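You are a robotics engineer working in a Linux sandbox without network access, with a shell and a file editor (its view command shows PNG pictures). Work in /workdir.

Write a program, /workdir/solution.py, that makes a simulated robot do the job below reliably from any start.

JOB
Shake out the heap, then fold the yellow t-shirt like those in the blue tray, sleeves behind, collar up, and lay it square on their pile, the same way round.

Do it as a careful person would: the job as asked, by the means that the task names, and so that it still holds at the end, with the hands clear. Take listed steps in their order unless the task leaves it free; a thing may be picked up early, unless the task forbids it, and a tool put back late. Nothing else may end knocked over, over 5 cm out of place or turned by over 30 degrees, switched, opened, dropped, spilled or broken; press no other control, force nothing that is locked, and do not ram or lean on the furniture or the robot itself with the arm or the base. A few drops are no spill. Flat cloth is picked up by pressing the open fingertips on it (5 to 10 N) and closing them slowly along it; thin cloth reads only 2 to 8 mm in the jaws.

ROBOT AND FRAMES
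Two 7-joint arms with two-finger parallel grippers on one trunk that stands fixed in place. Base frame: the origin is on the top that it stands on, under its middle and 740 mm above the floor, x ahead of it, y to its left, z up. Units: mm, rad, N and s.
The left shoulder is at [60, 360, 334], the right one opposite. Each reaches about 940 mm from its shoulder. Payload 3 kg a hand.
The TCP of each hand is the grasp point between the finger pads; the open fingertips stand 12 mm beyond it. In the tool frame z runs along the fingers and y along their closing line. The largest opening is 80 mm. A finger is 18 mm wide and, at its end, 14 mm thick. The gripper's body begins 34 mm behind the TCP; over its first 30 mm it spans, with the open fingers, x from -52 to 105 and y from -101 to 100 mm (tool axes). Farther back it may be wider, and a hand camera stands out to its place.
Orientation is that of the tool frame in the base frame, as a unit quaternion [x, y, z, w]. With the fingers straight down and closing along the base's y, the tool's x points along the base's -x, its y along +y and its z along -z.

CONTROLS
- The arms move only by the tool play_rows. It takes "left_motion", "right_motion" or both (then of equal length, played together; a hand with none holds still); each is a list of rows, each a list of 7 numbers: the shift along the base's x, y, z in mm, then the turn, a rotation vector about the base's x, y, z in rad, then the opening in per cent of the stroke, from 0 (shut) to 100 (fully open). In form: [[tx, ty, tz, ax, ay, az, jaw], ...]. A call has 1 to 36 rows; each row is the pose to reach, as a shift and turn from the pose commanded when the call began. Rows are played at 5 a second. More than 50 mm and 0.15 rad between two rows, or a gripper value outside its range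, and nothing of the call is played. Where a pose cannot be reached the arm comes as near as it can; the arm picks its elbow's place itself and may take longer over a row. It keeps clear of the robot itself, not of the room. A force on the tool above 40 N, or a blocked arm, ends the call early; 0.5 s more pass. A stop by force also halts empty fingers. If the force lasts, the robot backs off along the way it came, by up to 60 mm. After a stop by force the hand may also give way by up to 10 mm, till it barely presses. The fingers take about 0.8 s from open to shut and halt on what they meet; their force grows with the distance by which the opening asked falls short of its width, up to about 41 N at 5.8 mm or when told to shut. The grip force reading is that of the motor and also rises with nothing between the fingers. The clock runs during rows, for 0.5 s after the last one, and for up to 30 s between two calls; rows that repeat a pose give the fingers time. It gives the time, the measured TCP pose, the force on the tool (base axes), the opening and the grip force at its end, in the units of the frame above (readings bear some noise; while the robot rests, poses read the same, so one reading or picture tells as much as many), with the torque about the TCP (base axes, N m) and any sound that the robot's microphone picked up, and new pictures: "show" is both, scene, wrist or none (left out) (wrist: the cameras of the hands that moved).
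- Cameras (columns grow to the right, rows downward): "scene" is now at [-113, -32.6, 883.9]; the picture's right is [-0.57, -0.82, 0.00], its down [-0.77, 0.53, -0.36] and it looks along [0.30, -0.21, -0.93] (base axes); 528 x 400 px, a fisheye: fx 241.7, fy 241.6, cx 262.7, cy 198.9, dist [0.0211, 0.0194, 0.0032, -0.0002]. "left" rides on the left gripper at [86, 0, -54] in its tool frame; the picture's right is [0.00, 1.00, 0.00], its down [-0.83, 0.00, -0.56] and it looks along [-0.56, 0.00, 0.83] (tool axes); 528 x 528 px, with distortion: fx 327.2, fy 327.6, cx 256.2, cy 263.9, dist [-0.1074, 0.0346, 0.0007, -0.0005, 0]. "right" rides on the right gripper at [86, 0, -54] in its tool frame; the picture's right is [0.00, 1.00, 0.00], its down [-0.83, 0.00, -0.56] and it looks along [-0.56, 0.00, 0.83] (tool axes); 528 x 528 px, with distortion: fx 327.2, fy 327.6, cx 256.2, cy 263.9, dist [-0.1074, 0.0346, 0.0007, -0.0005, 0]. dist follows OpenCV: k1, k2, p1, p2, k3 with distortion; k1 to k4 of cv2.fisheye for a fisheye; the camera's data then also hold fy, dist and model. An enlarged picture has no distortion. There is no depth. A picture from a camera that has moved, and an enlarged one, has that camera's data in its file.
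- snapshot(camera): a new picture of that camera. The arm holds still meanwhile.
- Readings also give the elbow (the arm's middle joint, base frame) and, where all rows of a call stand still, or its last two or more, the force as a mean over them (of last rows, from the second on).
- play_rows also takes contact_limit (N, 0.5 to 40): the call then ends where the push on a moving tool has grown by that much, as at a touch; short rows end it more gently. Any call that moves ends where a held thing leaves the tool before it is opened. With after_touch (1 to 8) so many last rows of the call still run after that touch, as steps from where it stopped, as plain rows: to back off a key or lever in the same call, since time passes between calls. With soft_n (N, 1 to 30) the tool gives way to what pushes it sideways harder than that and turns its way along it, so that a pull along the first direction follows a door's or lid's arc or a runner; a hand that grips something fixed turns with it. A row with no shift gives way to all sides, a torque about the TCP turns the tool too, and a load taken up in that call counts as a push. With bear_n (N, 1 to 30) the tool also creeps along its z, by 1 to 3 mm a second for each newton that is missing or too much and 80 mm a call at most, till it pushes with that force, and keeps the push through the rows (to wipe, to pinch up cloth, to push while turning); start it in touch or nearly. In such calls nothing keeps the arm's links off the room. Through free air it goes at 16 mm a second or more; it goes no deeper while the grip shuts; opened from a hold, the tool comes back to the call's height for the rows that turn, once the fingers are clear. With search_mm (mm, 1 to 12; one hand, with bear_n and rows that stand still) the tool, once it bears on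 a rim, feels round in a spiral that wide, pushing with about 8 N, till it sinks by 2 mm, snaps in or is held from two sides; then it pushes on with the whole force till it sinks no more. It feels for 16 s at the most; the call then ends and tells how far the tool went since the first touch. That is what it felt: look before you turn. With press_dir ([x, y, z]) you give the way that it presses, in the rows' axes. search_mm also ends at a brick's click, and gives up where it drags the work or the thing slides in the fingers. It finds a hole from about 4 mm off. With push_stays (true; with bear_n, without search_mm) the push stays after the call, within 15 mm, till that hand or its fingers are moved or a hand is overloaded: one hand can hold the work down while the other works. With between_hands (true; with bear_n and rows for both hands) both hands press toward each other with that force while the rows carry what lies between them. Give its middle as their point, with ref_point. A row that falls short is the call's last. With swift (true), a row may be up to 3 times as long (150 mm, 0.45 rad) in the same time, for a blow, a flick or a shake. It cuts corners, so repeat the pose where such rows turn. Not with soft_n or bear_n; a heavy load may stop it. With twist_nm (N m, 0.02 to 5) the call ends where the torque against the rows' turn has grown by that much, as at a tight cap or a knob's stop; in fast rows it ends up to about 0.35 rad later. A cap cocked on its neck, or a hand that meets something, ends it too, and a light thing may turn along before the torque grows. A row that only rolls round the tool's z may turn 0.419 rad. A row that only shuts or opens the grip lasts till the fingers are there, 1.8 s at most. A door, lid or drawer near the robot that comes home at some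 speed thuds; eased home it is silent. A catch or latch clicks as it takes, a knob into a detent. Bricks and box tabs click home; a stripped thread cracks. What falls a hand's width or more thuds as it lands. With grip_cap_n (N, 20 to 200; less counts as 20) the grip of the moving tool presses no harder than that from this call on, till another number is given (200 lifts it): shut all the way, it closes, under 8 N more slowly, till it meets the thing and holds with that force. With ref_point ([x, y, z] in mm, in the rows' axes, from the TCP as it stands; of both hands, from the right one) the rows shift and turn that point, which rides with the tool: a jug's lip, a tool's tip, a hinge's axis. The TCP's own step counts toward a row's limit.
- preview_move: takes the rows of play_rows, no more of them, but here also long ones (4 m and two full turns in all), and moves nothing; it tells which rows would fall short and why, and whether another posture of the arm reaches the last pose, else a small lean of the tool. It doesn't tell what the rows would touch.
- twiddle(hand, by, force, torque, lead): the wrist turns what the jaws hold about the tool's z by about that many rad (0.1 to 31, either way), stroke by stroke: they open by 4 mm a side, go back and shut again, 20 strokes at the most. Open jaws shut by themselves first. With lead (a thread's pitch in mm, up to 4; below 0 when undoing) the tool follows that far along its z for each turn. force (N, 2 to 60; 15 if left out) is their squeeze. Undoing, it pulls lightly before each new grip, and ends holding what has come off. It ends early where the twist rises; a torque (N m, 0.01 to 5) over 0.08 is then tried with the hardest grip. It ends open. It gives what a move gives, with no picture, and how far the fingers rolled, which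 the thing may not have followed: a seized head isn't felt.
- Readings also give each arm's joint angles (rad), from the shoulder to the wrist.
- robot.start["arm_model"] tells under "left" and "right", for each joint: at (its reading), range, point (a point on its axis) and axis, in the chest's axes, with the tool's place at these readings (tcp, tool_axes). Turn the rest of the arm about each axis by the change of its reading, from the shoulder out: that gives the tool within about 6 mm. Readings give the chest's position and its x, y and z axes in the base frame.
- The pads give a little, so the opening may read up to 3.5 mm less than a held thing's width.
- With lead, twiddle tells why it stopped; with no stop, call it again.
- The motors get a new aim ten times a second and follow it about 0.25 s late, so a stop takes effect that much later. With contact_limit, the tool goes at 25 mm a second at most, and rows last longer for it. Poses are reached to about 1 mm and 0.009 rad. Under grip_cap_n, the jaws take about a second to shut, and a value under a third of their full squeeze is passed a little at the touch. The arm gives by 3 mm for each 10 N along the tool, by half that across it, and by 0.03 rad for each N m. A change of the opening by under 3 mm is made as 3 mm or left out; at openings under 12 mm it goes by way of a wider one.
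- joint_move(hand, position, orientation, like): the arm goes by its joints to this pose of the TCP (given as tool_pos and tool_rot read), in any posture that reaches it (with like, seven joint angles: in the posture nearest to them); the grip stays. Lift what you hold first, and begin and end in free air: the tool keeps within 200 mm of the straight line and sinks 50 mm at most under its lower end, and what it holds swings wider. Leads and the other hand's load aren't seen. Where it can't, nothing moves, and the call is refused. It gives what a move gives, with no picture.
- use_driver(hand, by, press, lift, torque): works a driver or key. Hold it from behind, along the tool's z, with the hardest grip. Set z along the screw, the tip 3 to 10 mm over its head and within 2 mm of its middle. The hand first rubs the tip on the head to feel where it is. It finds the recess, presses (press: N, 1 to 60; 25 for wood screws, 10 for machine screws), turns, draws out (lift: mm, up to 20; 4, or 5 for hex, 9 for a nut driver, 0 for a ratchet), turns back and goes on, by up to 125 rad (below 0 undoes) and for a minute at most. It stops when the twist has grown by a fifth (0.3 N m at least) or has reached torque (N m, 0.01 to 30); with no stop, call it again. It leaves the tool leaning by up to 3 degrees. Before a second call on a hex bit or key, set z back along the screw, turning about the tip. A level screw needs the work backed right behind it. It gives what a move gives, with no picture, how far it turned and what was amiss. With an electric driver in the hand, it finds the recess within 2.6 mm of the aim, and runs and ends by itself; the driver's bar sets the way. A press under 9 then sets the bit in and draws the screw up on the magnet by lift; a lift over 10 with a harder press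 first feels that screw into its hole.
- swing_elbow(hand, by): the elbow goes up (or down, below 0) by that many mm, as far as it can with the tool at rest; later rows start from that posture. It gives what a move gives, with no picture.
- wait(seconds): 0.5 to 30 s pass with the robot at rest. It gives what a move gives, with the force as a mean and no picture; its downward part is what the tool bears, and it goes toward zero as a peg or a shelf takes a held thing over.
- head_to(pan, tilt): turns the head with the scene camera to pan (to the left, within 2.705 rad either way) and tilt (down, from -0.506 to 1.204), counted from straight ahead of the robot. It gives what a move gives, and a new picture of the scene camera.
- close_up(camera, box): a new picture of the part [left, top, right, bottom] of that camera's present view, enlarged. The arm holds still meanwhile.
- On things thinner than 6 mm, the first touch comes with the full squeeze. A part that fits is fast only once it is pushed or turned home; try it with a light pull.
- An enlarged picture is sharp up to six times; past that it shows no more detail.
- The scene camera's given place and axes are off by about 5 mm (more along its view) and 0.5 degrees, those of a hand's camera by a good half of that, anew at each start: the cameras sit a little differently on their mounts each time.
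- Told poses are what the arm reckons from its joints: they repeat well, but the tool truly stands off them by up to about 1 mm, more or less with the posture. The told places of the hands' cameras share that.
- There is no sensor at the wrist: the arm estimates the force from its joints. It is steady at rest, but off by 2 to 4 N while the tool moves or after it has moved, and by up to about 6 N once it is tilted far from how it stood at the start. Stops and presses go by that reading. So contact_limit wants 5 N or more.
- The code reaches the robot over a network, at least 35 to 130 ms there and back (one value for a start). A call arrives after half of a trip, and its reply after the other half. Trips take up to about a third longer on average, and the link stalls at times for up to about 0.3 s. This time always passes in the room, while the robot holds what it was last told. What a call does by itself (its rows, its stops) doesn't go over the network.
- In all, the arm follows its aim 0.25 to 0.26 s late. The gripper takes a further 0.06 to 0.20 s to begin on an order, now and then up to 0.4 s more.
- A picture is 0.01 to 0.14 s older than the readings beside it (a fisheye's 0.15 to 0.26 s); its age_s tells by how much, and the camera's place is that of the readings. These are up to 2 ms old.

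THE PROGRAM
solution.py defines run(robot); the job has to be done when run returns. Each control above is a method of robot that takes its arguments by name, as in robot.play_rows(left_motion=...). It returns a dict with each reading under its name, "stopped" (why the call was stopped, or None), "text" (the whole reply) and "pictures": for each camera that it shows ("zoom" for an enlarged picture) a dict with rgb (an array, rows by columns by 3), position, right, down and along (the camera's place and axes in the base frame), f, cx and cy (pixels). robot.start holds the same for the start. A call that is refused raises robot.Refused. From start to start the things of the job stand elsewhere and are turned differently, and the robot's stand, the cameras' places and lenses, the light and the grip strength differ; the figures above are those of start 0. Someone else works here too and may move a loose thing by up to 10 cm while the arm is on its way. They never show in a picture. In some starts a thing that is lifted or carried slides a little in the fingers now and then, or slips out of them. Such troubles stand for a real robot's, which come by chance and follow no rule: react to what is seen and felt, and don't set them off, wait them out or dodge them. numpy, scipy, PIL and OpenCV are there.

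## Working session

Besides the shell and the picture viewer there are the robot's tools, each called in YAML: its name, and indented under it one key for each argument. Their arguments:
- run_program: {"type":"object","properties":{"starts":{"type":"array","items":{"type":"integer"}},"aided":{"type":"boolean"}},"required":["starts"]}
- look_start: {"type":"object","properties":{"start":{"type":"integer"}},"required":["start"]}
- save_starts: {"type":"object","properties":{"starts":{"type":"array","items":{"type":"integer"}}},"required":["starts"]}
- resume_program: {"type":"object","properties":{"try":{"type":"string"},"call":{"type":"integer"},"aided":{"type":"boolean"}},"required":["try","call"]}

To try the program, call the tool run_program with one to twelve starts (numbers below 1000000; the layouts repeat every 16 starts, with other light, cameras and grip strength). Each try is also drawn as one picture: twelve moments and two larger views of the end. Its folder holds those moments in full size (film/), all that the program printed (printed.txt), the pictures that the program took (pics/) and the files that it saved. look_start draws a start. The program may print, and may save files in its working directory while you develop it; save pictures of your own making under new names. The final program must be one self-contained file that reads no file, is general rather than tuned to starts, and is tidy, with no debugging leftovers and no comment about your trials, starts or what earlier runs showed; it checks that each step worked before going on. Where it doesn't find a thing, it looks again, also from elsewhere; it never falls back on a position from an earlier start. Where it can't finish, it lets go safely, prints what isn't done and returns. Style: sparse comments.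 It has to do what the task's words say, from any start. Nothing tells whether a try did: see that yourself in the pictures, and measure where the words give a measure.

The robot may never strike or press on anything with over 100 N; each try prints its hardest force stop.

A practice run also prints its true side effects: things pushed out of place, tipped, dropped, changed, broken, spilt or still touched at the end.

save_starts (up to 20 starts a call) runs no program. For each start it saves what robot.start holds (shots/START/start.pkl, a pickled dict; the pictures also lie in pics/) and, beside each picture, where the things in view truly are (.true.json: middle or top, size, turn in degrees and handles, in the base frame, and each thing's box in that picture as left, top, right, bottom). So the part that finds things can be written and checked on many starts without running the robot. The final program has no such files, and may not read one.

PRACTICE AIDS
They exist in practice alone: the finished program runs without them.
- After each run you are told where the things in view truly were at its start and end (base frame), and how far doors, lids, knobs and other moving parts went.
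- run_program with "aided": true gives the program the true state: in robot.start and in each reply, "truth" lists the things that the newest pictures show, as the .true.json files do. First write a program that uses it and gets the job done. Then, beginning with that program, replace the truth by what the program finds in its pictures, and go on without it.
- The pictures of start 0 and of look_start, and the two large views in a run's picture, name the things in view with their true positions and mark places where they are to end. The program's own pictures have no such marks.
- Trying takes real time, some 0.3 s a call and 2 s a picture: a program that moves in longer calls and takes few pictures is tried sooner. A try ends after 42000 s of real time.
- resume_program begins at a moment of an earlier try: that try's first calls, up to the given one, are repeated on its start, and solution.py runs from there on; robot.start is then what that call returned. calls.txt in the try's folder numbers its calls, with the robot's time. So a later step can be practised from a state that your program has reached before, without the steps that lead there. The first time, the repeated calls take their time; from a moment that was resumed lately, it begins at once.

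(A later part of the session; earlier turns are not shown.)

```bash
cd /workdir; sed -n 360,710p src/c_job.py
```

```text
        self.arms.move({holder: [at(jaw=80)]})
        self.hang_up(catcher)
        return catcher

    def shake_out(self, holder):
        """From corner to corner the shirt hangs open; laid down so, it shows a side or its hem."""
        self.stage, self.shirt_at, self.lays = "loose", None, []
        above = vec(self.arms.place(holder)[:2], 500)
        self.hang_up(holder, [at(above, leaning(holder, above, self.arms.aim[holder][3]))])
        length = self.catch_tip(holder)
        for _ in range(3):
            holder = self.hand_over(holder, length)
            length = self.catch_tip(holder)
            note("length", round(length))  #DEV
            if length > 400:
                break
        half = (length + P["taut"]) / 2
        self.hold_out(half, [])
        s = SIDE[OTHER[holder]]
        outline = [(half, 0, 1), (-half, 0, 1), (0, -285, 2), (-138 * s, -305, 1), (205 * s, -126, 2), (-70 * s, -340, 0.3)]
        held = [((half, v), (-half, v)) for v in (0, -340)]
        pairs = [[((-half * s, -10), (-110 * s, -280))]]
        self.shirt_at = self.lay(choose_place(self.table, outline, held, pairs, (1, -1)), half, 300).world(0, -150)

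    def hold_out(self, half, first):
        """Hold the shirt stretched between the hands."""
        self.arms.move({h: [*[w[h] for w in first], at(HOLD + [0, half * SIDE[h], 0], (-90 * SIDE[h], -10, 0)), at()]
                        for h in HANDS}, BRISK)
        self.check_grip(*HANDS)

    def shake(self, along):
        places = {h: self.arms.aim[h][:3] for h in HANDS}
        strokes = ((45, 45), (-40, -15), (45, 45), (-40, -15), (0, 0), (0, 0))
        self.arms.move({h: [at(places[h] + vec(ahead * along, up)) for ahead, up in strokes] for h in HANDS}, 140.0)
        self.check_grip(*HANDS)
        peek(self, "held")  #DEV

    def lay(self, places, half, depth):
        """Shake the hanging shirt and draw it onto the table so that it trails flat behind the hands."""
        choices = []
        for frame, leftward in places:
            ends = {h: frame.origin + half * SIDE[h] * leftward for h in HANDS}
            yaws, paths = back_to_back(ends), {h: [] for h in HANDS}
            for hand, (behind, z) in product(HANDS, ((depth + 20, depth + 90), (depth + 40, depth + 35), (depth - 40, depth - 35), (0, 24))):
                place = vec(ends[hand] - behind * frame.along, z)
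                paths[hand].append(at(place, leaning(hand, place, yaws[hand], z < 100, 2 * half)))
            choices.append((paths, frame))
        paths, frame = self.arms.pick(choices)
        self.arms.move({h: paths[h][:1] for h in HANDS}, BRISK)
        self.shake(frame.along)
        self.arms.move({h: paths[h][1:] for h in HANDS}, EASY)
        self.check_grip(*HANDS)
        self.release(HANDS, 44)
        self.free_fingers()
        return frame

    def lift_edge(self, blob, points, outward):
        """Pinch two points of one edge and hold the shirt out by them; gives half their distance."""
        self.shirt_at = None
        edges = share_out(*points)
        yaws = back_to_back(edges)
        outward = direction(yaws["left"] + 90) * np.sign(direction(yaws["left"] + 90) @ outward)
        draw("edge", blob, None, points)  #DEV
        grips = self.pinch(edges, dict.fromkeys(HANDS, outward), yaws, thickness=4 if blob.area > OPEN_AREA else 8)
        half = np.linalg.norm(grips["left"] - grips["right"]) / 2 + 3
        above = {h: vec(g - 60 * outward, 230) for h, g in grips.items()}
        self.hold_out(half, [{h: at(p, leaning(h, p, yaws[h])) for h, p in above.items()}])
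        return half

    def spread(self, half, held_at):
        """Lay the shirt face down where it can be folded; held_at is the place of the grips along the shirt."""
        by_hem = held_at < -SHIRT_LENGTH / 2
        depth = -held_at if by_hem else SHIRT_LENGTH + held_at
        chest = HOLD[2] - TIP - abs(MOTIF_AT - held_at)
        picture = self.arms.enlarged(self.scene, vec(HOLD[:2], chest), 200)
        view = View.upright(picture, HOLD, (0, 1), 80, chest - 80, chest + 80)
        facing = np.sum(view.red | view.navy) * view.res**2 > 300
        note("face", int(np.sum(view.red | view.navy) * 4)); _save("face", picture["rgb"][:, :, ::-1])  #DEV

        def spot(u, v):
            return u, held_at - v if by_hem else v - held_at

        outline = [(*spot(s * u, v), weight) for s in (1, -1) for u, v, weight in
                   ((60, 10, 4), (130, -40, 1), (250, -105, 2), (205, -188, 1), (170, -426, 4), (160, -300, 1), (0, -426, 1))]
        outline += [(s * 100, -depth - 35, 0.2) for s in (1, -1)]
        held = [((half, v), (-half, v)) for v in (0, -depth - 37)]
        sides = [[(spot(s * 215, -120), spot(s * 135, -400)), (spot(-s * 25, -120), spot(s * 55, -400))] for s in (1, -1)]
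        ends = [[(spot(75, v), spot(-75, v)) for v in (-35, -340)]]
        places = choose_place(self.table, outline, held, sides + ends, (-1 if facing else 1,))
        self.shirt_at = self.lay(places, half, depth).world(*spot(0, -SHIRT_LENGTH / 2))

    def lay_by(self, part, blob, points):
        """Held by its shoulders or hem the shirt trails flat; held by a side, it comes to show one of them."""
        outward = -left_of(unit(points[1] - points[0]))
        if part != "shoulders":
            points = [blob.edge_from(blob.spot_near(corner, 16), outward) for corner in points]
        half = self.lift_edge(blob, points, outward)
        if part != "side":
            return self.spread(half, -70 if part == "shoulders" else 28 - SHIRT_LENGTH)
        outline = [(s * (half + u), v, weight) for s in (1, -1) for u, v, weight in ((20, 20, 2), (60, -150, 1), (30, -310, 2), (0, -420, 0.3))]
        held = [((half, v), (-half, v)) for v in (0, -440)]
        pairs = [[((s * half, -10), (s * half, -290))] for s in (1, -1)]
        self.shirt_at = self.lay(choose_place(self.table, outline, held, pairs, (1, -1)), half, 410).world(0, -200)

    def open_up(self, blob):
        """Take the step that brings a loose shirt nearer to lying flat; once it does, begin to fold it."""
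        edges = straight_edges(blob) if blob.area > 42000 else []
        fit = ShirtFit.whole(blob, edges) if blob.area > OPEN_AREA else None
        yoke = ShirtFit.yoke(blob)
        note("shirt area", int(blob.area), blob.shows_motif, fit and "match %.2f short %.0f sleeves %.0f" % (fit.match, fit.shortfalls.max(), fit.sleeves), "yoke %.2f/%.2f" % (yoke.match, yoke.yoke_match), ["%.1f/%d" % (c, np.linalg.norm(a - b)) for c, a, b in edges[:2]]); draw("state", blob, fit)  #DEV
        last = self.lays[-1] if self.lays else None
        if fit and last in ("hem", "shoulders") and not blob.shows_motif and self.misses < 2:
            ease = min(self.relays, 4)
            if fit.shortfalls.max() < 13 + 2 * ease and fit.sleeves > 180 - 4 * ease:
                return self.fold_side(fit, 1)
            self.relays += 1
        grips = [(2 + cost, "hem", a, b) if cost < (4.5 if fit else 2.0) else (4 + cost, "side", a, b) for cost, a, b in edges]
        if yoke.match > 0.6 and yoke.yoke_match > 0.7:
            grips.append((0, "shoulders", yoke.edge_near(145, -45), yoke.edge_near(-145, -45)))
        grips = [(cost + self.awkwardness(a, b) + (part == last) * (4 if part == "side" else 12), part, a, b) for cost, part, a, b in grips]
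        grips = sorted((g for g in grips if g[0] < 22), key=lambda g: g[0])[max(self.misses - 1, 0):]
        note("grips", ["%s %.1f" % (g[1], g[0]) for g in grips[:4]])  #DEV
        if not grips or len(self.lays) >= 8:
            self.shirt_at = None
            return self.shake_out(self.take_up(blob, self.misses + len(self.lays)))
        _, part, *points = grips[0]
        self.lay_by(part, blob, points)
        self.lays.append(part)
        note("laid", part)  #DEV

    def awkwardness(self, a, b):
        points = np.array([a, b])
        crowding = np.maximum(90 - self.table.from_pile(points), 0) / 20 + np.maximum(-self.table.room(points), 0) / 10
        return min(pair_cost(a, b), pair_cost(b, a)) / 2500 + crowding.sum()

    # Folding

    def turn_over(self, points, outward, creases, heights, sweep, slides=(0,), **grip):
        """Fold two edge points over creases that lie that far along outward, and let go at those heights.

        Where the hands would end too near the robot, the cloth is first drawn outward by one of the slides.
        """
        points, apart = np.array(points), left_of(outward) @ (points[0] - points[1])
        mirrored = points - 2 * (points @ outward - creases)[:, None] * outward

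        def arcs(grips, share, yaws, slide):
            paths = {hand: [] for hand in HANDS}
            for hand, k in zip(HANDS, share):
                arm = max(grips[hand] @ outward - creases[k], 15)
                hinge = grips[hand] - (grips[hand] @ outward - creases[k] - slide) * outward
                top = max(0.65 * arm, 26) + TIP + 4
                arc = [(0.75 * arm, 0.7 * top + 5), (0, top), (-0.75 * arm, max(0.7 * top + 5, heights[k] + 3)), (-arm, heights[k])]
                for along, z in [(arm - 3, 45)] * (slide > 0) + arc:
                    place = vec(hinge + along * outward, z)
                    paths[hand].append(at(place, leaning(hand, place, yaws[hand], along > 0 or z < 50, abs(apart)), rows=2))
            return paths

        def effort(choice):
            share, slide = choice
            return 3 * slide + sum(pair_cost(*p[share]) for p in (points, points + slide * outward, mirrored + slide * outward))

        choices = []
        for share, slide in sorted(product(([0, 1], [1, 0]), slides), key=effort)[:8]:
            yaws = back_to_back({"left": (share[1] - share[0]) * apart * left_of(outward), "right": np.zeros(2)})
            spots = dict(zip(HANDS, points[share] - 20 * outward))
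            paths = arcs(spots, share, yaws, slide)
            for hand, spot in spots.items():
                paths[hand][:0] = [at(vec(spot, z), leaning(hand, vec(spot, TIP), yaws[hand], True, abs(apart))) for z in (110, TIP)]
            choices.append((paths, share, yaws, slide))
        _, share, yaws, slide = self.arms.pick(choices)
        note("slide", slide, "effort", int(effort((share, slide))))  #DEV
        grips = self.pinch(dict(zip(HANDS, points[share])), dict.fromkeys(HANDS, outward), yaws, **grip)
        self.arms.move(arcs(grips, share, yaws, slide), EASY)
        self.check_grip(*HANDS)
        self.release(HANDS, 40, -sweep * outward)
        return slide

    def fold_side(self, fit, side):
        """Fold one side with its sleeve over the back."""
        frame, blob = fit.frame, fit.blob
        self.frame, self.shirt_at = frame, frame.world(0, -SHIRT_LENGTH / 2)
        outward = side * frame.across
        points = [blob.edge_from(blob.spot_near(frame.world(side * u, v), 17), outward) for u, v in ((420, -85), (260, -520))]
        draw("side", blob, fit, points)  #DEV
        crease = frame.origin @ outward + self.pile_size[0] / 2
        self.turn_over(points, outward, [crease - P["in_sleeve"], crease - P["in_hem"]], [23 if side > 0 else 28, 22], 25)
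        self.stage = "half" if side > 0 else "strip"

    def fold_second_side(self, blob):
        fit = ShirtFit(blob, [self.frame])
        u, v = fit.outline.T
        folded = u[(blob.normals @ fit.frame.across > 0.7) & (u > 0)] - self.pile_size[0] / 2
        intact = fit.shortfalls[SHIRT[:, 0] < 60].max()
        note("half", folded.min().round(), np.median(folded).round(), folded.max().round(), "intact", intact.round(), "v", v.min().round(), v.max().round(), fit.frame.origin.round() - self.frame.origin.round(), round(wrap(fit.frame.angle - self.frame.angle)))  #DEV
        if not len(folded) or np.median(folded) < -24 or folded.max() > 22 or intact > 28:
            draw("badhalf", blob, fit)  #DEV
            return False
        self.fold_side(fit, -1)
        return True

    def fold_across(self, strip):
        """Fold the collar end over onto the hem end."""
        width, length = self.pile_size
        frame, size = strip.box(self.frame.angle)
        points = [strip.edge_from(frame.world(s * (width / 2 - 24), 0), frame.along) for s in (-1, 1)]
        note("strip", size.round(), round(strip.area / size.prod(), 2)); profile(strip, self.frame); draw("strip", strip, marks=points)  #DEV
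        if abs(size[0] - width) > 24 or abs(size[1] - SHIRT_LENGTH) > 36 or strip.area < 0.82 * size.prod():
            return False
        crease = frame.world(0, size[1] / 2 - length - P["cin"]) @ frame.along
        slide = self.turn_over(points, frame.along, [crease] * 2, [32] * 2, 25, range(0, 141, 20), over=8, tilt=8, thickness=7)
        self.frame = Frame(frame.world(0, slide - 110), frame.angle + 180)
        self.shirt_at, self.stage = self.frame.origin, "parcel"
        return True

    # Stacking

    def stack(self, parcel):
        """Take the folded shirt by the middle of its fold and draw it onto the pile from the collar end."""
        pile = self.pile
        if not parcel.shows_motif:
            return False
        frame, size = parcel.box(parcel.motif_heading())
        note("parcel", size.round(), round(parcel.area / size.prod(), 2), frame.local(parcel.porthole()).round(), round(wrap(frame.angle - self.frame.angle))); draw("parcel", parcel)  #DEV
        if np.any(np.abs(size - self.pile_size + [0, 8]) > [24, 32]) or parcel.area < 0.8 * size.prod() or abs(frame.local(parcel.porthole())[0]) > 20:
            return False
        self.porthole = frame.local(parcel.porthole())
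        edge = parcel.edge_from(frame.origin, -frame.along)
        source = Frame(edge + PARCEL_GRIP * frame.along, frame.angle)
        target = Frame(pile.world(0, PARCEL_GRIP - size[1] / 2 - P["kv"]), pile.angle)
        choices = []
        for hand, yaw in product(HANDS, frame.angle + np.array([90, -90])):
            (pick,), (cost,) = self.free_yaws(hand, edge, [yaw])
            (put,), (more,) = self.free_yaws(hand, target.origin, [yaw + pile.angle - frame.angle])
            cost += more + 0.1 * abs(put - pick) + 0.02 * (reach_cost(hand, edge) + reach_cost(hand, target.origin))
            path = [at(vec(edge, z), leaning(hand, vec(edge, TIP), pick, level=True)) for z in (110, TIP)]
            path += self.carry_path(hand, source, pick, target, put)
            choices.append(({hand: path, OTHER[hand]: [self.waiting(OTHER[hand])]}, hand, pick, put, cost))
        _, hand, pick, put, cost = self.arms.pick(sorted(choices, key=lambda c: c[-1]))
        note("carry", hand, int(cost), edge.round(), target.origin.round(), int(pick), int(put))  #DEV
        grip = self.pinch({hand: edge}, {hand: -frame.along}, {hand: pick}, PARCEL_GRIP + 3, 3, 18, 12)[hand]
        self.shirt_at, self.stage = None, "stacked"
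        self.stackings += 1
        path = self.carry_path(hand, Frame(grip, frame.angle), pick, target, put)
        for part, step in ((path[:1], 30.0), (path[1:4], EASY), (path[4:], 30.0)):
            self.arms.move({hand: part}, step)
            self.check_grip(hand)
            peek(self, "carry", point=self.arms.place(hand) * [1, 1, 0.5], half=220) if len(part) > 1 else 0  #DEV
        opened = path[-1][:3] - vec(PARCEL_GRIP / 2 * target.along, 0)
        self.arms.move({hand: [at(opened, jaw=PARCEL_GRIP + 13, rows=5), at(), at(hover(hand, opened, self.pile_top + 130))]}, EASY)
        return True

    def carry_path(self, hand, source, pick, target, put):
        """Trailing over the top ahead of the tray opens the pleat that hanging from one hand makes."""
        top, depth = self.pile_top, self.pile_size[1] - PARCEL_GRIP - 5
        high = top + depth + 65
        start = depth + max(range(80, 141, 10), key=lambda d: d + 2 * min(radius(hand, target.world(0, depth + d)), 305))
        lift = [(0.1 * depth, 0.4 * depth + TIP), (0.55 * depth, depth + TIP), (0.7 * depth, high + 20)]
        draw_on = [(start, high), (start, depth + 35), (start - 45, depth - 10), (depth + 10, top + 91), (100, top + 91), (18, top + 72), (0, top + 42)]
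        path = []
        for frame, yaw, marks in ((source, pick, lift), (target, put, draw_on)):
            for behind, z in marks:
                place = vec(frame.world(0, behind), z)
                path.append(at(place, leaning(hand, place, yaw, level=z < top + 77)))
        return path

    def lies_square(self):
        """Whether the pile has grown by a shirt that lies within its edges, the same way round."""
        blob = self.see_pile(self.pile.origin)
        height = blob and self.motif_height(blob)
        note("final height", height, truth_final()); draw("final", blob, marks=[self.pile.world(u * 94, v * 114) for u in (1, -1) for v in (1, -1)])  #DEV
        if height is None or not 5 < height - self.pile_top < 50:
            return False
        outline = self.pile.local(blob.lifted(blob.outline, self.pile_top))
        middle, size = (outline.min(0) + outline.max(0)) / 2, np.ptp(outline, axis=0)
        off = self.pile.local(blob.lifted(blob.porthole(), height)) - middle - self.porthole
        skew = wrap(blob.motif_heading() - self.pile.angle)
        note("FINAL middle", middle.round(), "grown", (size - self.pile_size).round(), "off", off.round(), "skew", round(skew))  #DEV
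        return np.all(size - self.pile_size < 26) and np.all(np.abs(off) < 18) and abs(skew) < 12

    def check_stack(self):
        square = self.lies_square()
        self.arms.move({h: [self.waiting(h)] for h in HANDS})
        peek(self, "final", point=vec(self.pile.origin, 40), half=170); note("square", square); square or final_hook(self)  #DEV
        self.shirt_at = self.spot_shirt(self.overview())
        if self.shirt_at is not None:
            self.stage, self.lays = "loose", ["fold"]
        elif square:
            self.stage = "done"
        elif self.stackings < 4 and self.misses < 3:
            self.shake_out(self.take_off_pile())
        else:
            self.stage = "crooked"

    # The whole job

    def let_go(self):
        """Put down whatever is held, on the free top, and lift the hands clear."""
        arms = self.arms
        holding = [h for h in HANDS if arms.holds(h) and arms.place(h)[2] > 150]
        try:
            if holding:
                holder, other = holding[0], OTHER[holding[0]]
                arms.move({other: [at(jaw=80)]})
                arms.move({other: [self.waiting(other)]})
                spot = self.table.roomiest(holder)
                arms.move({holder: [at(vec(spot, 560), (-60 * SIDE[holder], -20, 0)), at(vec(spot, 110), (-60 * SIDE[holder], 0, 0))]}, BRISK)
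        except Setback as why:
            print("Could not put the shirt down:", why)
        for step in (lambda h: at(arms.place(h) + 4 * UP, jaw=50), lambda h: at(hover(h, arms.place(h), max(arms.place(h)[2], 200)))):
            for hand in HANDS:
                with suppress(Setback):
                    arms.move({hand: [step(hand)]})
        self.shirt_at = None

    def advance(self):
        """Look at the shirt and take the next step; one that is not as the last step should have left it is opened up again."""
        if self.table is None:
            self.survey()
        if self.stage == "stacked":
            return self.check_stack()
        if self.stage == "parcel":
            self.follow_pile()
        blob = self.see_shirt(*{"parcel": (450, 12), "strip": (620, 6)}.get(self.stage, ()))
        step = {"half": self.fold_second_side, "strip": self.fold_across, "parcel": self.stack}.get(self.stage)
        if not (step and self.misses < 3 and step(blob)):
            if step:
                note("REJECTED", self.stage); rejected_hook(self)  #DEV
                self.stage, self.lays = "loose", ["fold"]
            self.open_up(blob)


def run(robot):
    job = Job(robot)
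    for _ in range(40):
        try:
            job.advance()
            job.misses = 0
        except Setback as why:
            print("Trying again:", why)
            note("SETBACK", why); setback_hook(job)  #DEV
            job.misses += 1
            job.let_go()
        if job.stage == "done":
            return
        if job.stage == "crooked":
            print("Not done: the shirt does not lie square on the pile.")
            return
    print("Not done: the shirt is not folded on the pile.")
```

```bash
cd /workdir; cat src/d_dev.py; cat src/e_var.py; cat dev/ld.py; cat dev/s.sh; cat dev/mock.py; ls runs | tail -30
```

```text
# ---- development harness ----
import os, time, traceback, pickle
_LOG = open("log.txt", "w"); _T0 = time.time(); _S = {"n": 0, "truth": None, "clock": 0, "calls": 0, "setbacks": 0}
class _Quit(Exception): pass
def note(*a): print("[%d %.0fs]" % (_S["calls"], _S["clock"]), *a, file=_LOG, flush=True)
def _brief(t): return " ".join("%s=%s" % (k[:4], str(np.array(t[k]).astype(int).tolist()).replace(" ", "")) for k in ("centre", "corners", "own_corners", "neck", "top_z") if k in t)
def _save(tag, im):
    _S["n"] += 1; cv2.imwrite("d%02d_%s.png" % (_S["n"], tag), im)
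def draw(tag, blob, fit=None, marks=(), upright=False):
    if blob is None: return
    v = blob.view
    if not upright:
        c = (blob.outline.min(0) + blob.outline.max(0)) / 2; h = max(np.ptp(blob.outline, axis=0).max() / 2 + 30, 170)
        v = View.level(v.picture, c, (h, h), v.origin[2], h / 200)
    o = np.clip(v.rgb, 0, 255).astype(np.uint8)[:, :, ::-1].copy(); o[~v.seen] //= 2
    px = lambda q: tuple(((q - v.low) / v.res).astype(int).tolist())
    for q in blob.outline[::3]: cv2.circle(o, px(q), 0, (255, 255, 255), -1)
    if fit is not None:
        for q, m in zip(fit.frame.world(SHIRT[:, :1], SHIRT[:, 1:]), 1.0 * (fit.shortfalls < 13)): cv2.circle(o, px(q), 1, (0, int(255 * m), int(255 * (1 - m))), -1)
    for q in marks: cv2.circle(o, px(q), 3, (255, 0, 255), -1)
    _save(tag, np.ascontiguousarray(o[::-1] if upright else np.rot90(o)[:, ::-1]))
    t = _S["truth"] or {}
    note("draw", _S["n"], tag, _brief(t))
def peek(job, tag, camera=None, point=None, half=300):
    a = job.arms
    if camera: _save(tag, a.picture(camera)["rgb"][:, :, ::-1]); return
    if point is None:
        hs = [h for h in HANDS if a.aim[h][6] == 0] or HANDS
        point = np.mean([a.place(h) for h in hs], 0); point[2] = max(point[2] - 120, 0)
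    _save(tag, a.enlarged(job.scene, point, half)["rgb"][:, :, ::-1])
    t = _S["truth"] or {}
    note("peek", _S["n"], tag, _brief(t), _S.get("pile"))
def profile(blob, frame):
    q = frame.local(blob.outline)
    note("profile", [(int(b[:, 0].min()), int(b[:, 0].max())) for b in (q[np.abs(q[:, 1] - v) < 12] for v in (-40, -100, -170, -240, -310, -390)) if len(b)], "v", int(q[:, 1].min()), int(q[:, 1].max()))
def keep(tag, picture):
    p = dict(picture); p["rgb"] = cv2.imencode(".jpg", np.asarray(p["rgb"]), [1, 93])[1]
    pickle.dump(p, open("k%03d_%s.pkl" % (_S["calls"], tag), "wb"))
def _top():
    p = [q for q in _S.get("pile") or [] if q[2] > 28]
    return Frame(p[0][:2], p[0][3] + 90) if p else None
def truth_pile(frame):
    t = _top(); return t and ("err", t.local(frame.origin).round(), round(wrap(frame.angle - t.angle), 1))
def truth_final():
    t, s = _top(), _S["truth"]
    return t and s and ("TRUE centre %s corners %s neck %s top %s piles %s" % (t.local(np.array(s["centre"][:2])).round(), t.local(np.array(s["corners"])[:, :2]).astype(int).tolist(), t.local(np.array(s["neck"][:2])).round(), s["top_z"], _S["pile"]))
def rejected_hook(job):
    _S["rejects"] = _S.get("rejects", 0) + 1
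    if _S["rejects"] > LIMITS["rejects"]: raise _Quit()
def final_hook(job):
    _S["finals"] = _S.get("finals", 0) + 1
    if _S["finals"] > LIMITS.get("finals", 9): raise _Quit()
def setback_hook(job):
    _S["setbacks"] += 1
    if job.scene is not None: peek(job, "setback", half=400)
    if _S["setbacks"] > LIMITS["setbacks"]: raise _Quit()
def _elbow(h, r):
    e = (np.array(r[h + "_elbow"][:2]) - SHOULDER[h]) * [1, SIDE[h]]
    return "(%d,%d)" % ((e[1] - e[0]) / 2**.5, e[1])
class _Proxy:
    def __init__(s, robot): s.r = robot; s.start = robot.start; s.Refused = robot.Refused; s.see(robot.start)
    def see(s, r):
        for t in r.get("truth") or []:
            if t["name"] == "yellow t-shirt": _S["truth"] = t
        _S["pile"] = [(*map(int, t["centre"]), int(t["yaw"])) for t in r.get("truth") or [] if "yaw" in t and t["name"] != "yellow t-shirt"] or _S.get("pile")
        _S["clock"] = r.get("clock", _S["clock"])
    def __getattr__(s, name):
        def f(**k):
            if _S["clock"] > LIMITS["clock"] or time.time() - _T0 > LIMITS["real"]: raise _Quit()
            try: r = getattr(s.r, name)(**k)
            except s.Refused as e: note("REFUSED", name, e); raise
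            _S["calls"] += 1; s.see(r)
            extra = [l for l in r.get("text", "").split("\n") if l and not l.startswith(("left_", "right_", "clock", "chest", "head pan", "left joints", "right joints", "pictures", "truth", "stops so far", "taken", "stopped in")) and "times; it has" not in l]
            extra = [l for l in extra if not l.startswith(("played", "every row")) and "hardest press" not in l]
            if extra or r.get("stopped"): note("  TEXT", name, r.get("stopped"), " | ".join(extra)[:400])
            if name in ("play_rows", "joint_move", "swing_elbow"):
                note("  mv %.0f" % (time.time() - _T0), *["%s %s F%s g%.1f q%s e%s" % (h[0], np.round(r[h + "_tool_pos"]).astype(int).tolist(), np.round(r[h + "_ft_force"]).astype(int).tolist(), r[h + "_finger_gap"], np.round(r[h + "_joint angles"], 1).tolist(), _elbow(h, r)) for h in HANDS if h + "_motion" in k or k.get("hand") == h])
            return r
        return f
_run = run
def run(robot):
    try: start = int(os.getcwd().split("start")[-1].split("_")[0])
    except ValueError: start = -1
    number = int(os.path.basename(os.getcwd())[:3]) if os.path.basename(os.getcwd())[:3].isdigit() else 0
    v = VARIANTS.get("run%d" % number, VARIANTS.get(start, {})); P.update(v); note("start", start, v, time.strftime("%H:%M:%S"))
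    try: globals().get("dev_main", _run)(_Proxy(robot)); note("END")
    except _Quit: note("QUIT"); print("quit")
    except Exception: note(traceback.format_exc()); print("EXC")
LIMITS = dict(setbacks=4, rejects=2, clock=380, real=9500, finals=0)
VARIANTS = {}
def _job(robot, name):
    job = Job(robot); f = "/workdir/dev/state_%s.pkl" % name
    if os.path.exists(f):
        d = pickle.load(open(f, "rb"))
        job.scene, job.pile, job.pile_size, job.pile_top, job.pile_hand = d["scene"], Frame(*d["pile"]), d["size"], d["top"], d["hand"]
        job.table = Table.__new__(Table); job.table.tray, job.table.edges = job.pile, d["edges"]
        job.shirt_at = np.array(_S["truth"]["middle"][:2]) if _S["truth"] and "middle" in _S["truth"] else np.array([430.0, 20])
    else:
        job.survey()
        try: pickle.dump(dict(scene=job.scene, pile=(job.pile.origin, job.pile.angle), size=job.pile_size, top=job.pile_top, hand=job.pile_hand, edges=job.table.edges), open(f, "wb"))
        except OSError as e: note("no save", e)
    for h in HANDS:
        if job.arms.gap(h) < 25: job.arms.aim[h][6] = 0
    return job
import sys,os,glob,pickle,re,cv2,numpy as np
os.chdir('/tmp'); sys.path.insert(0,'/workdir'); import solution as S
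def load(f):
    p=pickle.load(open(f,'rb')); p['rgb']=cv2.imdecode(p['rgb'],1); return p
def sheet(ims,cols,out='/workdir/view/m.png'):
    H=max(i.shape[0] for i in ims); W=max(i.shape[1] for i in ims); rows=(len(ims)+cols-1)//cols; M=np.zeros((rows*H,cols*W,3),np.uint8)
    for k,i in enumerate(ims): M[k//cols*H:k//cols*H+i.shape[0],k%cols*W:k%cols*W+i.shape[1]]=i
    cv2.imwrite(out,M)
def bgr(v): return np.clip(v.rgb,0,255).astype(np.uint8)[:,:,::-1].copy()
def dot(im,v,q,col=(255,0,255),r=2): cv2.circle(im,tuple(((q-v.low)/v.res).astype(int).tolist()),r,col,-1)
TRAY={0:(550,160,47),1:(479,-511,-43),2:(747,453,47),3:(410,-444,-44),4:(406,-439,-46),5:(803,395,46),6:(820,360,47),7:(489,753,91),8:(420,-425,-41),9:(835,428,43),10:(509,543,93),11:(392,-452,-44),12:(354,-483,-43),13:(525,535,89),14:(421,648,93),15:(531,117,42)}
def blob_of(e):
    v=S.View.level(load(e['f']),e['c'],(400,400)); F=S.Frame(e['tray'][:2],e['tray'][2]+90)
    off=np.linalg.norm(np.maximum(np.abs(F.local(v.grid()))-[100,120],0),axis=-1)>14
    return v.cloths(6000,off)[0]
def tile(b,e,pts=(),text='',H=224):
    c=(b.outline.min(0)+b.outline.max(0))/2; h=max(np.ptp(b.outline,axis=0).max()/2+25,170); v=S.View.level(b.view.picture,c,(h,h),3,2*h/H); im=bgr(v)[:H,:H].copy()
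    for q,col in pts: dot(im,v,q,col,1)
    im=np.ascontiguousarray(np.rot90(im)[:,::-1]); cv2.putText(im,e['name'],(3,12),0,.42,(0,255,0),1); cv2.putText(im,text,(3,H-5),0,.45,(255,255,255),1); return im
#!/bin/sh
for d in "$@"; do echo "== $d"; grep -v ' mv \| draw \| peek \| tip \| start \|snag [lr][a-z]* 0.0\| gaps \| place \| TEXT play_rows stopped\|TEXT play_rows None [lr][a-z]* hand: *$' /workdir/runs/$d/log.txt | sed 's/shirt area/A/; s/SETBACK/SB/; s/the force on the tool passed.*/FORCE/; s/TEXT play_rows None \([lr]\)[a-z]* hand out of reach, approached as far as the arm can: row [0-9]* /\1 /; s/ match / m/; s/ short / sh/; s/ sleeves / sl/; s/^\[\([0-9]*\) [0-9]*s\]/\1:/; s/ True / T /; s/ False / F /' | tr -d "'" | cut -c1-${W:-130} | tr '\n' ' '; echo; done
import sys,os,pickle,json,glob,numpy as np,cv2,importlib.util,time
sys.path.insert(0,'/workdir/dev')
from kin import Arm
from scipy.spatial.transform import Rotation as Rot
st=int(sys.argv[1]); L=st%16; face=int(sys.argv[2]) if len(sys.argv)>2 else 1
d=f'/tmp/mock/m_start{st}'; os.system(f'rm -rf {d}'); os.makedirs(d); os.chdir(d)
sp=importlib.util.spec_from_file_location('S','/workdir/solution.py'); S=importlib.util.module_from_spec(sp); sp.loader.exec_module(S)
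LAY={0:(550,160,47,271,30,500),1:(479,-511,-43,397,-196,550),2:(747,453,47,454,375,480),3:(410,-444,-44,345,-93,534),4:(406,-439,-46,334,-119,542),5:(815,385,47,490,325,490),6:(820,360,47,515,283,490),7:(489,753,91,322,470,710),8:(420,-425,-41,330,-91,534),9:(815,415,47,519,374,490),10:(509,543,93,364,270,710),11:(392,-452,-44,345,-105,534),12:(354,-483,-43,362,-110,534),13:(525,535,89,348,249,726),14:(421,648,93,377,376,720),15:(531,117,42,189,78,475)}[L]
F=S.Frame(LAY[:2],LAY[2]+90)
def rect(F,w,l,z): return np.array([S.vec(F.world(u*w/2,v*l/2),z) for u,v in((1,1),(1,-1),(-1,-1),(-1,1))])
TPL=np.vstack([S.HALF_SHIRT,S.HALF_SHIRT[-2:0:-1]*[-1,1]]); ROC=np.array([(0,-102),(15,-130),(30,-202),(-30,-202),(-15,-130)],float)
Y,N=(200,160,50),(60,65,100)
def lift(P,z=3): return np.c_[P,np.full(len(P),z)]
def fold(polys,p,n):
    out=[]
    for P in polys:
        Q=S.resample(P,4)[0]; s=(Q-p)@n
        if (s<0).sum()>2: out.append(Q-np.maximum(s,0)[:,None]*n*1.0 if 0 else Q[s<=0])
        if (s>0).sum()>2: out.append((Q-2*s[:,None]*n)[s>0])
    return out
class R:
    class Refused(Exception): pass
    def __init__(s):
        s.s0=pickle.load(open(f'/workdir/shots/{L}/start.pkl','rb')); s.arm={h:Arm(h) for h in S.HANDS}
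        s.p={h:np.array(s.s0[h+'_tool_pos']) for h in S.HANDS}; s.R={h:Rot.from_quat(s.s0[h+'_tool_rot']) for h in S.HANDS}; s.j=dict(left=100,right=100)
        for h in S.HANDS: s.arm[h].q=np.array(s.s0[h+'_joint angles'])
        s.t=0; s.pan=0; s.state='heap'; s.polys=[]; s.motif=None; s.held={}; s.L=385; s.start=s.read(); s.worst={}
    def read(s,**k):
        r=dict(stopped=None,text='',clock=s.t,pictures={},**k)
        for h in S.HANDS: r.update({h+'_elbow':s.arm[h].fk(s.arm[h].q)[2][3].tolist(),h+'_tool_pos':s.p[h].tolist(),h+'_tool_rot':s.R[h].as_quat().tolist(),h+'_finger_gap':max(s.j[h]*.8,3.),h+'_ft_force':[0,0,0],h+'_joint angles':s.arm[h].q.tolist()})
        return r
    def joint_move(s,hand,like,**k): s.arm[hand].q=np.array(like); s.arm[hand].move(s.p[hand],s.R[hand].as_matrix(),False); s.arm[hand].move(s.p[hand],s.R[hand].as_matrix(),False); s.t+=2; return s.read()
    def preview_move(s,**k): r=s.read(); r['text']='every row is in reach'; return r
    def play_rows(s,swift=False,bear_n=0,press_dir=0,**k):
        M={h:np.array(k[h+'_motion']) for h in S.HANDS if h+'_motion' in k}; n=len(next(iter(M.values()))); assert 1<=n<=36
        p0,R0=dict(s.p),dict(s.R); lim=3 if swift else 1; prev=dict(s.p)
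        for i in range(n):
            for h,m in M.items():
                assert len(m)==n
                p=p0[h]+m[i,:3]; Rr=Rot.from_rotvec(m[i,3:6])*R0[h]
                assert np.linalg.norm(p-s.p[h])<=50*lim and (Rr*s.R[h].inv()).magnitude()<=.15*lim,(h,i,p-s.p[h],(Rr*s.R[h].inv()).magnitude())
                e,mg=s.arm[h].move(p,Rr.as_matrix(),False)
                if e>3 or mg<0.05: s.worst[(S._S['calls']+1,h)]=(p.round().tolist(),round(e),round(mg,2),s.arm[h].q.round(1).tolist())
                s.p[h],s.R[h]=p,Rr; el=(s.arm[h].fk(s.arm[h].q)[2][3][:2]-S.SHOULDER[h])*[1,S.SIDE[h]]; w=(el[1]-el[0])/2**.5
                if w>85: s.worst[(S._S['calls']+1,h,'elbow')]=(p.round().tolist(),round(w))
            closed=[h for h,m in M.items() if m[i,6]==0 and s.j[h]>0]; opened=[h for h,m in M.items() if m[i,6]>0 and s.j[h]==0]
            for h,m in M.items(): s.j[h]=m[i,6]
            if closed: s.close(closed)
            if opened: s.open(opened)
            elif len(s.held)==2 and s.p['left'][2]>150: s.high=(s.p['left']+s.p['right'])[:2]/2
        s.t+=0.6+0.22*n; return s.read()
    def close(s,hs):
        for h in hs: s.held[h]=s.p[h].copy()
        if s.state=='heap': s.state='hang'
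        elif s.state=='hang': s.state='diag'; s.last=hs[0]
        elif s.state=='laid': s.state='side'
        elif s.state=='sidelaid': s.state='shoulders'
    def open(s,hs):
        l,r=s.p['left'][:2],s.p['right'][:2]; mid=(l+r)/2
        if s.state=='diag' and len(hs)==1: s.state='hang'; s.L=475
        elif s.state in('diag','shoulders','side'):
            c=S.left_of(S.unit(l-r)); c=c*np.sign(c@(mid-s.high))
            if s.state=='diag':
                A,B=np.array([-150,-405.]),np.array([235,-115.]); e=S.unit(B-A); nrm=-S.left_of(e); w=S.unit(s.p[s.last][:2]-mid)
                T=lambda P:mid+((P-(A+B)/2)@e)[:,None]*w+((P-(A+B)/2)@nrm)[:,None]*c
                s.polys=[T(P) for P in fold([TPL],A+10*nrm,nrm)]; s.motif=T(ROC); s.state='laid'
            elif s.state=='side':
                w=S.unit(l-r)*face; f=S.Frame(mid-150*c+255*w,S.heading(w)); s.polys=[f.world(np.clip(TPL[:,:1],-190,190),np.minimum(TPL[:,1:],-60))]; s.motif=None; s.state='sidelaid'
            else:
                f=S.Frame(mid-398*c,S.heading(-c)); s.folds=0; s.polys=[f.world(TPL[:,:1],TPL[:,1:])]; s.motif=None; s.state='flat'; s.f=f
        elif s.state=='flat' and len(hs)==2:
            a,b=s.held['left'][:2],l; s.folds+=1; n=S.unit(a-b)
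            if s.folds<3: n=s.f.across*np.sign(s.f.across@n); s.polys=fold(s.polys,s.f.origin+90*n,n)
            else: g=S.Frame((l+r)/2+70*s.f.along,s.f.angle+180); s.polys=[rect(g,184,215,0)[:,:2]]; s.motif=g.world(ROC[:,:1],ROC[:,1:]+110)
        elif s.state=='flat': s.polys=[]
        for h in hs: s.held.pop(h,None)
    def render(s,c,shape):
        im=np.full((*shape,3),(120,110,110),np.uint8); far=S.direction(LAY[2]+90) if LAY[2]<0 else -S.direction(LAY[2]+90)
        T=S.Frame(far*(LAY[5]-400),S.heading(far)); Pf=lambda P:F.world(P[:,:1],P[:,1:]+114)
        items=[(rect(T,2000,800,0),(200,160,120)),(rect(F,230,290,8),(90,165,195)),(rect(F,189,229,10),Y),(rect(F,189,229,46),Y),(lift(Pf(ROC),46),N),(lift(Pf([0,-145]+8*S.direction(np.arange(0,360,40.))),46),(230,230,220))]
        if s.state=='heap': items.append((lift(np.array(LAY[3:5])+100*S.direction(np.arange(0,360,20.)),40),Y))
        elif s.state=='hang':
            p=s.p[next(iter(s.held))]; a=S.vec(S.left_of(S.unit(p[:2]-c['position'][:2])),0); items.append((np.array([p,p+50*a-(s.L-80)*S.UP,p-s.L*S.UP+[15,-12,0],p-50*a-(s.L-80)*S.UP]),Y))
        elif s.state in('shoulders','diag','side'):
            l,r=s.p['left'],s.p['right']; items.append((np.array([l,r,r-360*S.UP,l-360*S.UP]),Y))
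            if face<0: items.append(((l+r)/2+np.c_[ROC[:,0]*0,ROC[:,0],-410-ROC[:,1]],N))
        else:
            items+=[(lift(P),Y) for P in s.polys]
            if s.motif is not None: items+=[(lift(s.motif),N),(lift(0.3*s.motif[0]+0.35*(s.motif[1]+s.motif[4])*1.0+0.35*(s.motif[1]+s.motif[4]-2*s.motif[0])+6*S.direction(np.arange(0,360,40.))),(230,230,220))]
        for P,col in items:
            Q=np.vstack([np.linspace(a,b,max(2,int(np.linalg.norm(a-b)/30))) for a,b in zip(P,np.roll(P,-1,0))]); U=S.project(c,Q); U=U[U[:,0]>-9e3]
            if len(U)>2: cv2.fillPoly(im,[np.round(U*8).astype(np.int32)],col,cv2.LINE_AA,3)
        return dict(c,rgb=im)
    def scene(s):
        al=np.r_[S.direction(np.degrees(s.pan))*np.cos(.95),-np.sin(.95)]; r=np.r_[-S.left_of(S.direction(np.degrees(s.pan))),0]
        return dict(s.s0['pictures']['scene'],position=np.array([-100,0,890.]),along=al,right=r,down=np.cross(al,r))
    def head_to(s,pan,tilt): s.pan=pan; s.t+=1.4; r=s.read(); r['pictures']['scene']=s.render(s.scene(),(400,528)); return r
    def snapshot(s,camera):
        r=s.read(); s.t+=.1
        if camera=='scene': r['pictures']['scene']=s.render(s.scene(),(400,528)); return r
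        Q=s.R[camera]; c=dict(s.s0['pictures'][camera],position=s.p[camera]+Q.apply([86,0,-54]),right=Q.apply([0,1,0]),down=Q.apply([-.829,0,-.559]),along=Q.apply([-.559,0,.829]))
        r['pictures'][camera]=s.render(c,(528,528)); return r
    def close_up(s,camera,box):
        c=s.scene(); m=np.array([box[0]+box[2],box[1]+box[3]])/2-[c['cx'],c['cy']]; t=np.linalg.norm(m)/c['f']; m=S.unit(m)
        al=np.cos(t)*c['along']+np.sin(t)*(m[0]*c['right']+m[1]*c['down']); rt=S.unit(np.cross(c['down'],al))
        z=dict(position=c['position'],along=al,right=rt,down=np.cross(al,rt),f=264/np.tan((box[2]-box[0])/2/c['f']),cx=264,cy=264)
        r=s.read(); r['pictures']['zoom']=s.render(z,(528,528)); return r
S.Job.snagged=lambda s,h:False
r=R(); S.LIMITS['real']=1e9; S.run(r)
log=open('log.txt').read()
print('==',st,face,'t=%.0f'%r.t,[l.split('] ',1)[-1] for l in log.split('\n') if any(k in l for k in(' place ','SETBACK','carry','END','QUIT','REJ','laid','top '))])
if 'Traceback' in log: print(log[log.index('Traceback'):][-900:])
for k,v in list(r.worst.items())[:4]: print('   IK',k,str(v).replace('np.float64',''))
014_start12
015_start12
016_start12
017_start12
018_start12
019_start17
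019_start18
019_start19
019_start20
019_start21
019_start24
019_start25
019_start28
019_start39
019_start42
019_start45
019_start46
020_start10
021_start48
021_start49
021_start50
021_start51
021_start52
021_start53
021_start55
021_start57
021_start58
021_start60
021_start61
021_start63
```

```bash
cd /workdir; grep -h "TEXT preview_move" runs/021_*/log.txt runs/019_*/log.txt | cut -c1-420 | head -24; grep -c "TEXT preview_move" runs/021_*/log.txt; grep -h " pick " runs/021_*/log.txt | awk '{print $4}' | sort | uniq -c
```

```text
[193 303s]   TEXT preview_move None right hand would fall short: row 7 (row 7: the arm would meet the robot's body; short by 69.0 mm and 0.0 rad; another posture of the arm reaches the last pose)
[194 303s]   TEXT preview_move None right hand would fall short: row 7, 8, 9 (row 7: the arm would meet the robot's body; short by 69.0 mm and 0.0 rad; another posture of the arm reaches the last pose)
[195 303s]   TEXT preview_move None right hand would fall short: row 7, 8, 9, 10 (row 7: the arm would meet the robot's body; short by 69.0 mm and 0.0 rad; another posture of the arm reaches the last pose)
[196 303s]   TEXT preview_move None right hand would fall short: row 7, 8, 9, 10, 11 (row 7: the arm would meet the robot's body; short by 69.0 mm and 0.0 rad; another posture of the arm reaches the last pose)
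[197 303s]   TEXT preview_move None right hand would fall short: row 7, 8, 9, 10, 11 (row 7: the arm would meet the robot's body; short by 69.0 mm and 0.0 rad; another posture of the arm reaches the last pose)
[198 303s]   TEXT preview_move None right hand would fall short: row 7, 8, 9, 10, 11, 12 (row 7: the arm would meet the robot's body; short by 69.0 mm and 0.0 rad; another posture of the arm reaches the last pose)
[199 303s]   TEXT preview_move None right hand would fall short: row 7, 8, 9, 10, 11, 12 (row 7: the arm would meet the robot's body; short by 69.0 mm and 0.0 rad; another posture of the arm reaches the last pose)
[200 303s]   TEXT preview_move None right hand would fall short: row 7, 8, 9, 10, 11, 12, 13, 14 (row 7: the arm would meet the robot's body; short by 69.0 mm and 0.0 rad; another posture of the arm reaches the last pose)
runs/021_start48/log.txt:0
runs/021_start49/log.txt:0
runs/021_start50/log.txt:8
runs/021_start51/log.txt:0
runs/021_start52/log.txt:0
runs/021_start53/log.txt:0
runs/021_start55/log.txt:0
runs/021_start57/log.txt:0
runs/021_start58/log.txt:0
runs/021_start60/log.txt:0
runs/021_start61/log.txt:0
runs/021_start63/log.txt:0
    115 0
      1 NONE
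```

```bash
cd /workdir; for s in 49 51 52 55 57 58 60 61; do echo $s $(grep -h " pile \[" runs/021_start$s/log.txt | tail -1 | cut -c1-70) $(grep -h " carry " runs/021_start$s/log.txt | grep -v peek| head -1 | cut -c1-90) $(grep -h " edges " runs/021_start$s/log.txt | head -1 | cut -c1-90); done
```

```text
49 [152 226s] pile [ 477. -511.] 46 [181. 219.] 1 ('err', array([-1., -1. [156 231s] carry right 41 [422. -2.] [ 418. -573.] 144 -43 [6 8s] edges [(-42, 606), (-46, 578)]
51 [97 153s] pile [ 407. -445.] 47 [182. 222.] -1 ('err', array([-2., -3. [101 158s] carry right 49 [456. 33.] [ 355. -500.] 50 136 [7 8s] edges [(-42, 511), (45, 546), (-46, 486)]
52 [119 177s] pile [ 407. -431.] 45 [183. 225.] -1 ('err', array([-5., 6 [123 180s] carry right 44 [421. 36.] [ 349. -490.] 42 -44 [7 8s] edges [(-45, 503), (44, 530)]
55 [134 203s] pile [494. 752.] -180 [183. 222.] 0 ('err', array([-1., -5. [138 207s] carry left 50 [460. 28.] [573. 752.] -128 90 [7 8s] edges [(90, 662), (0, 718), (94, 598)]
57 [94 151s] pile [830. 428.] 132 [184. 223.] 0 ('err', array([-1., 3.]) [98 155s] carry left 394 [471. 87.] [881. 371.] -126 42 [7 9s] edges [(43, 808), (-45, 474), (43, 782)]
58 [171 276s] pile [513. 543.] -177 [184. 223.] 0 ('err', array([-1., -4. [175 279s] carry left 21 [419. -52.] [592. 547.] -120 -87 [8 12s] edges [(92, 428), (0, 702), (91, 418)]
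60 [160 273s] pile [ 353. -481.] 45 [185. 222.] 2 ('err', array([-2., 1. [164 278s] carry right 52 [405. 9.] [ 311. -523.] 30 -44 [6 6s] edges [(-44, 499), (44, 542), (-48, 474)]
61 [97 161s] pile [532. 535.] -180 [183. 225.] -1 ('err', array([-0., -7. [101 164s] carry left 51 [471. 45.] [612. 535.] 43 -89 [7 10s] edges [(90, 444), (-1, 714), (95, 346)]
```

```bash
cd /workdir; for s in 50 53; do echo == $s; grep -n " place \| slide \|SETBACK\|TEXT play_rows None\| strip " runs/021_start$s/log.txt | cut -c1-260 | tail -14; done
```

```text
== 50
247:[180 287s] draw 39 strip cent=[420,176,8] corn=[[527,-41,12],[630,90,14],[329,359,10],[222,242,16]] own_=[[599,100,31],[563,0,17],[323,229,17],[371,290,15]] neck=[276,308,2] top_=46
249:[181 287s] slide 0 effort 10705
250:[182 291s]   TEXT play_rows None right hand out of reach, approached as far as the arm can: row 7 (row 7: the arm would meet the robot's body; short by 17.0 mm and 0.0 rad)
252:[182 291s] SETBACK a pose was out of reach
261:[192 303s] strip [184. 438.] 0.91
263:[192 303s] draw 41 strip cent=[420,176,8] corn=[[527,-41,12],[630,90,14],[329,359,10],[222,242,16]] own_=[[599,100,31],[563,0,17],[323,229,17],[371,290,15]] neck=[276,308,2] top_=46
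273:[200 303s] slide 0 effort 11465
274:[201 308s]   TEXT play_rows None right hand out of reach, approached as far as the arm can: row 7 (row 7: the arm would meet the robot's body; short by 21.0 mm and 0.017 rad)
276:[201 308s] SETBACK a pose was out of reach
285:[211 319s] strip [184. 438.] 0.91
287:[211 319s] draw 43 strip cent=[420,176,8] corn=[[527,-41,12],[630,90,14],[329,359,10],[222,242,16]] own_=[[599,100,31],[563,0,17],[323,229,17],[371,290,15]] neck=[276,308,2] top_=46
289:[212 319s] slide 0 effort 10811
290:[213 323s]   TEXT play_rows None right hand out of reach, approached as far as the arm can: row 7 (row 7: the arm would meet the robot's body; short by 17.0 mm and 0.0 rad)
292:[213 323s] SETBACK a pose was out of reach
== 53
172:[131 217s] draw 24 strip cent=[446,48,8] corn=[[420,-195,5],[611,174,5],[461,256,7],[269,-99,5]] own_=[[375,-172,15],[296,-114,20],[526,114,12],[456,171,11]] neck=[536,225,2] top_=31
174:[132 217s] slide 0 effort 9313
175:[133 222s]   TEXT play_rows None right hand out of reach, approached as far as the arm can: row 9 (row 9: the arm is stretched; short by 22.0 mm and 0.0 rad)
177:[133 222s] SETBACK a pose was out of reach
182:[138 228s]   TEXT play_rows None right hand out of reach, approached as far as the arm can: row 2 (row 2: the arm is stretched; short by 43.0 mm and 0.0 rad)
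187:[143 238s] strip [188. 442.] 0.92
189:[143 238s] draw 26 strip cent=[446,48,8] corn=[[420,-195,5],[611,174,5],[461,256,7],[269,-99,5]] own_=[[375,-172,15],[296,-114,20],[526,114,12],[456,171,11]] neck=[536,225,2] top_=31
191:[144 238s] slide 0 effort 9373
192:[145 242s]   TEXT play_rows None right hand out of reach, approached as far as the arm can: row 8 (row 8: the arm is stretched; short by 3.0 mm and 0.017 rad)
194:[145 242s] SETBACK a pose was out of reach
233:[181 301s] place [340. 200.] 140 cost 121
252:[195 323s] place [300. 200.] 140 cost 1662
274:[211 350s] place [520. 180.] 59 cost 6772
290:[223 364s] slide 0 effort 121
```

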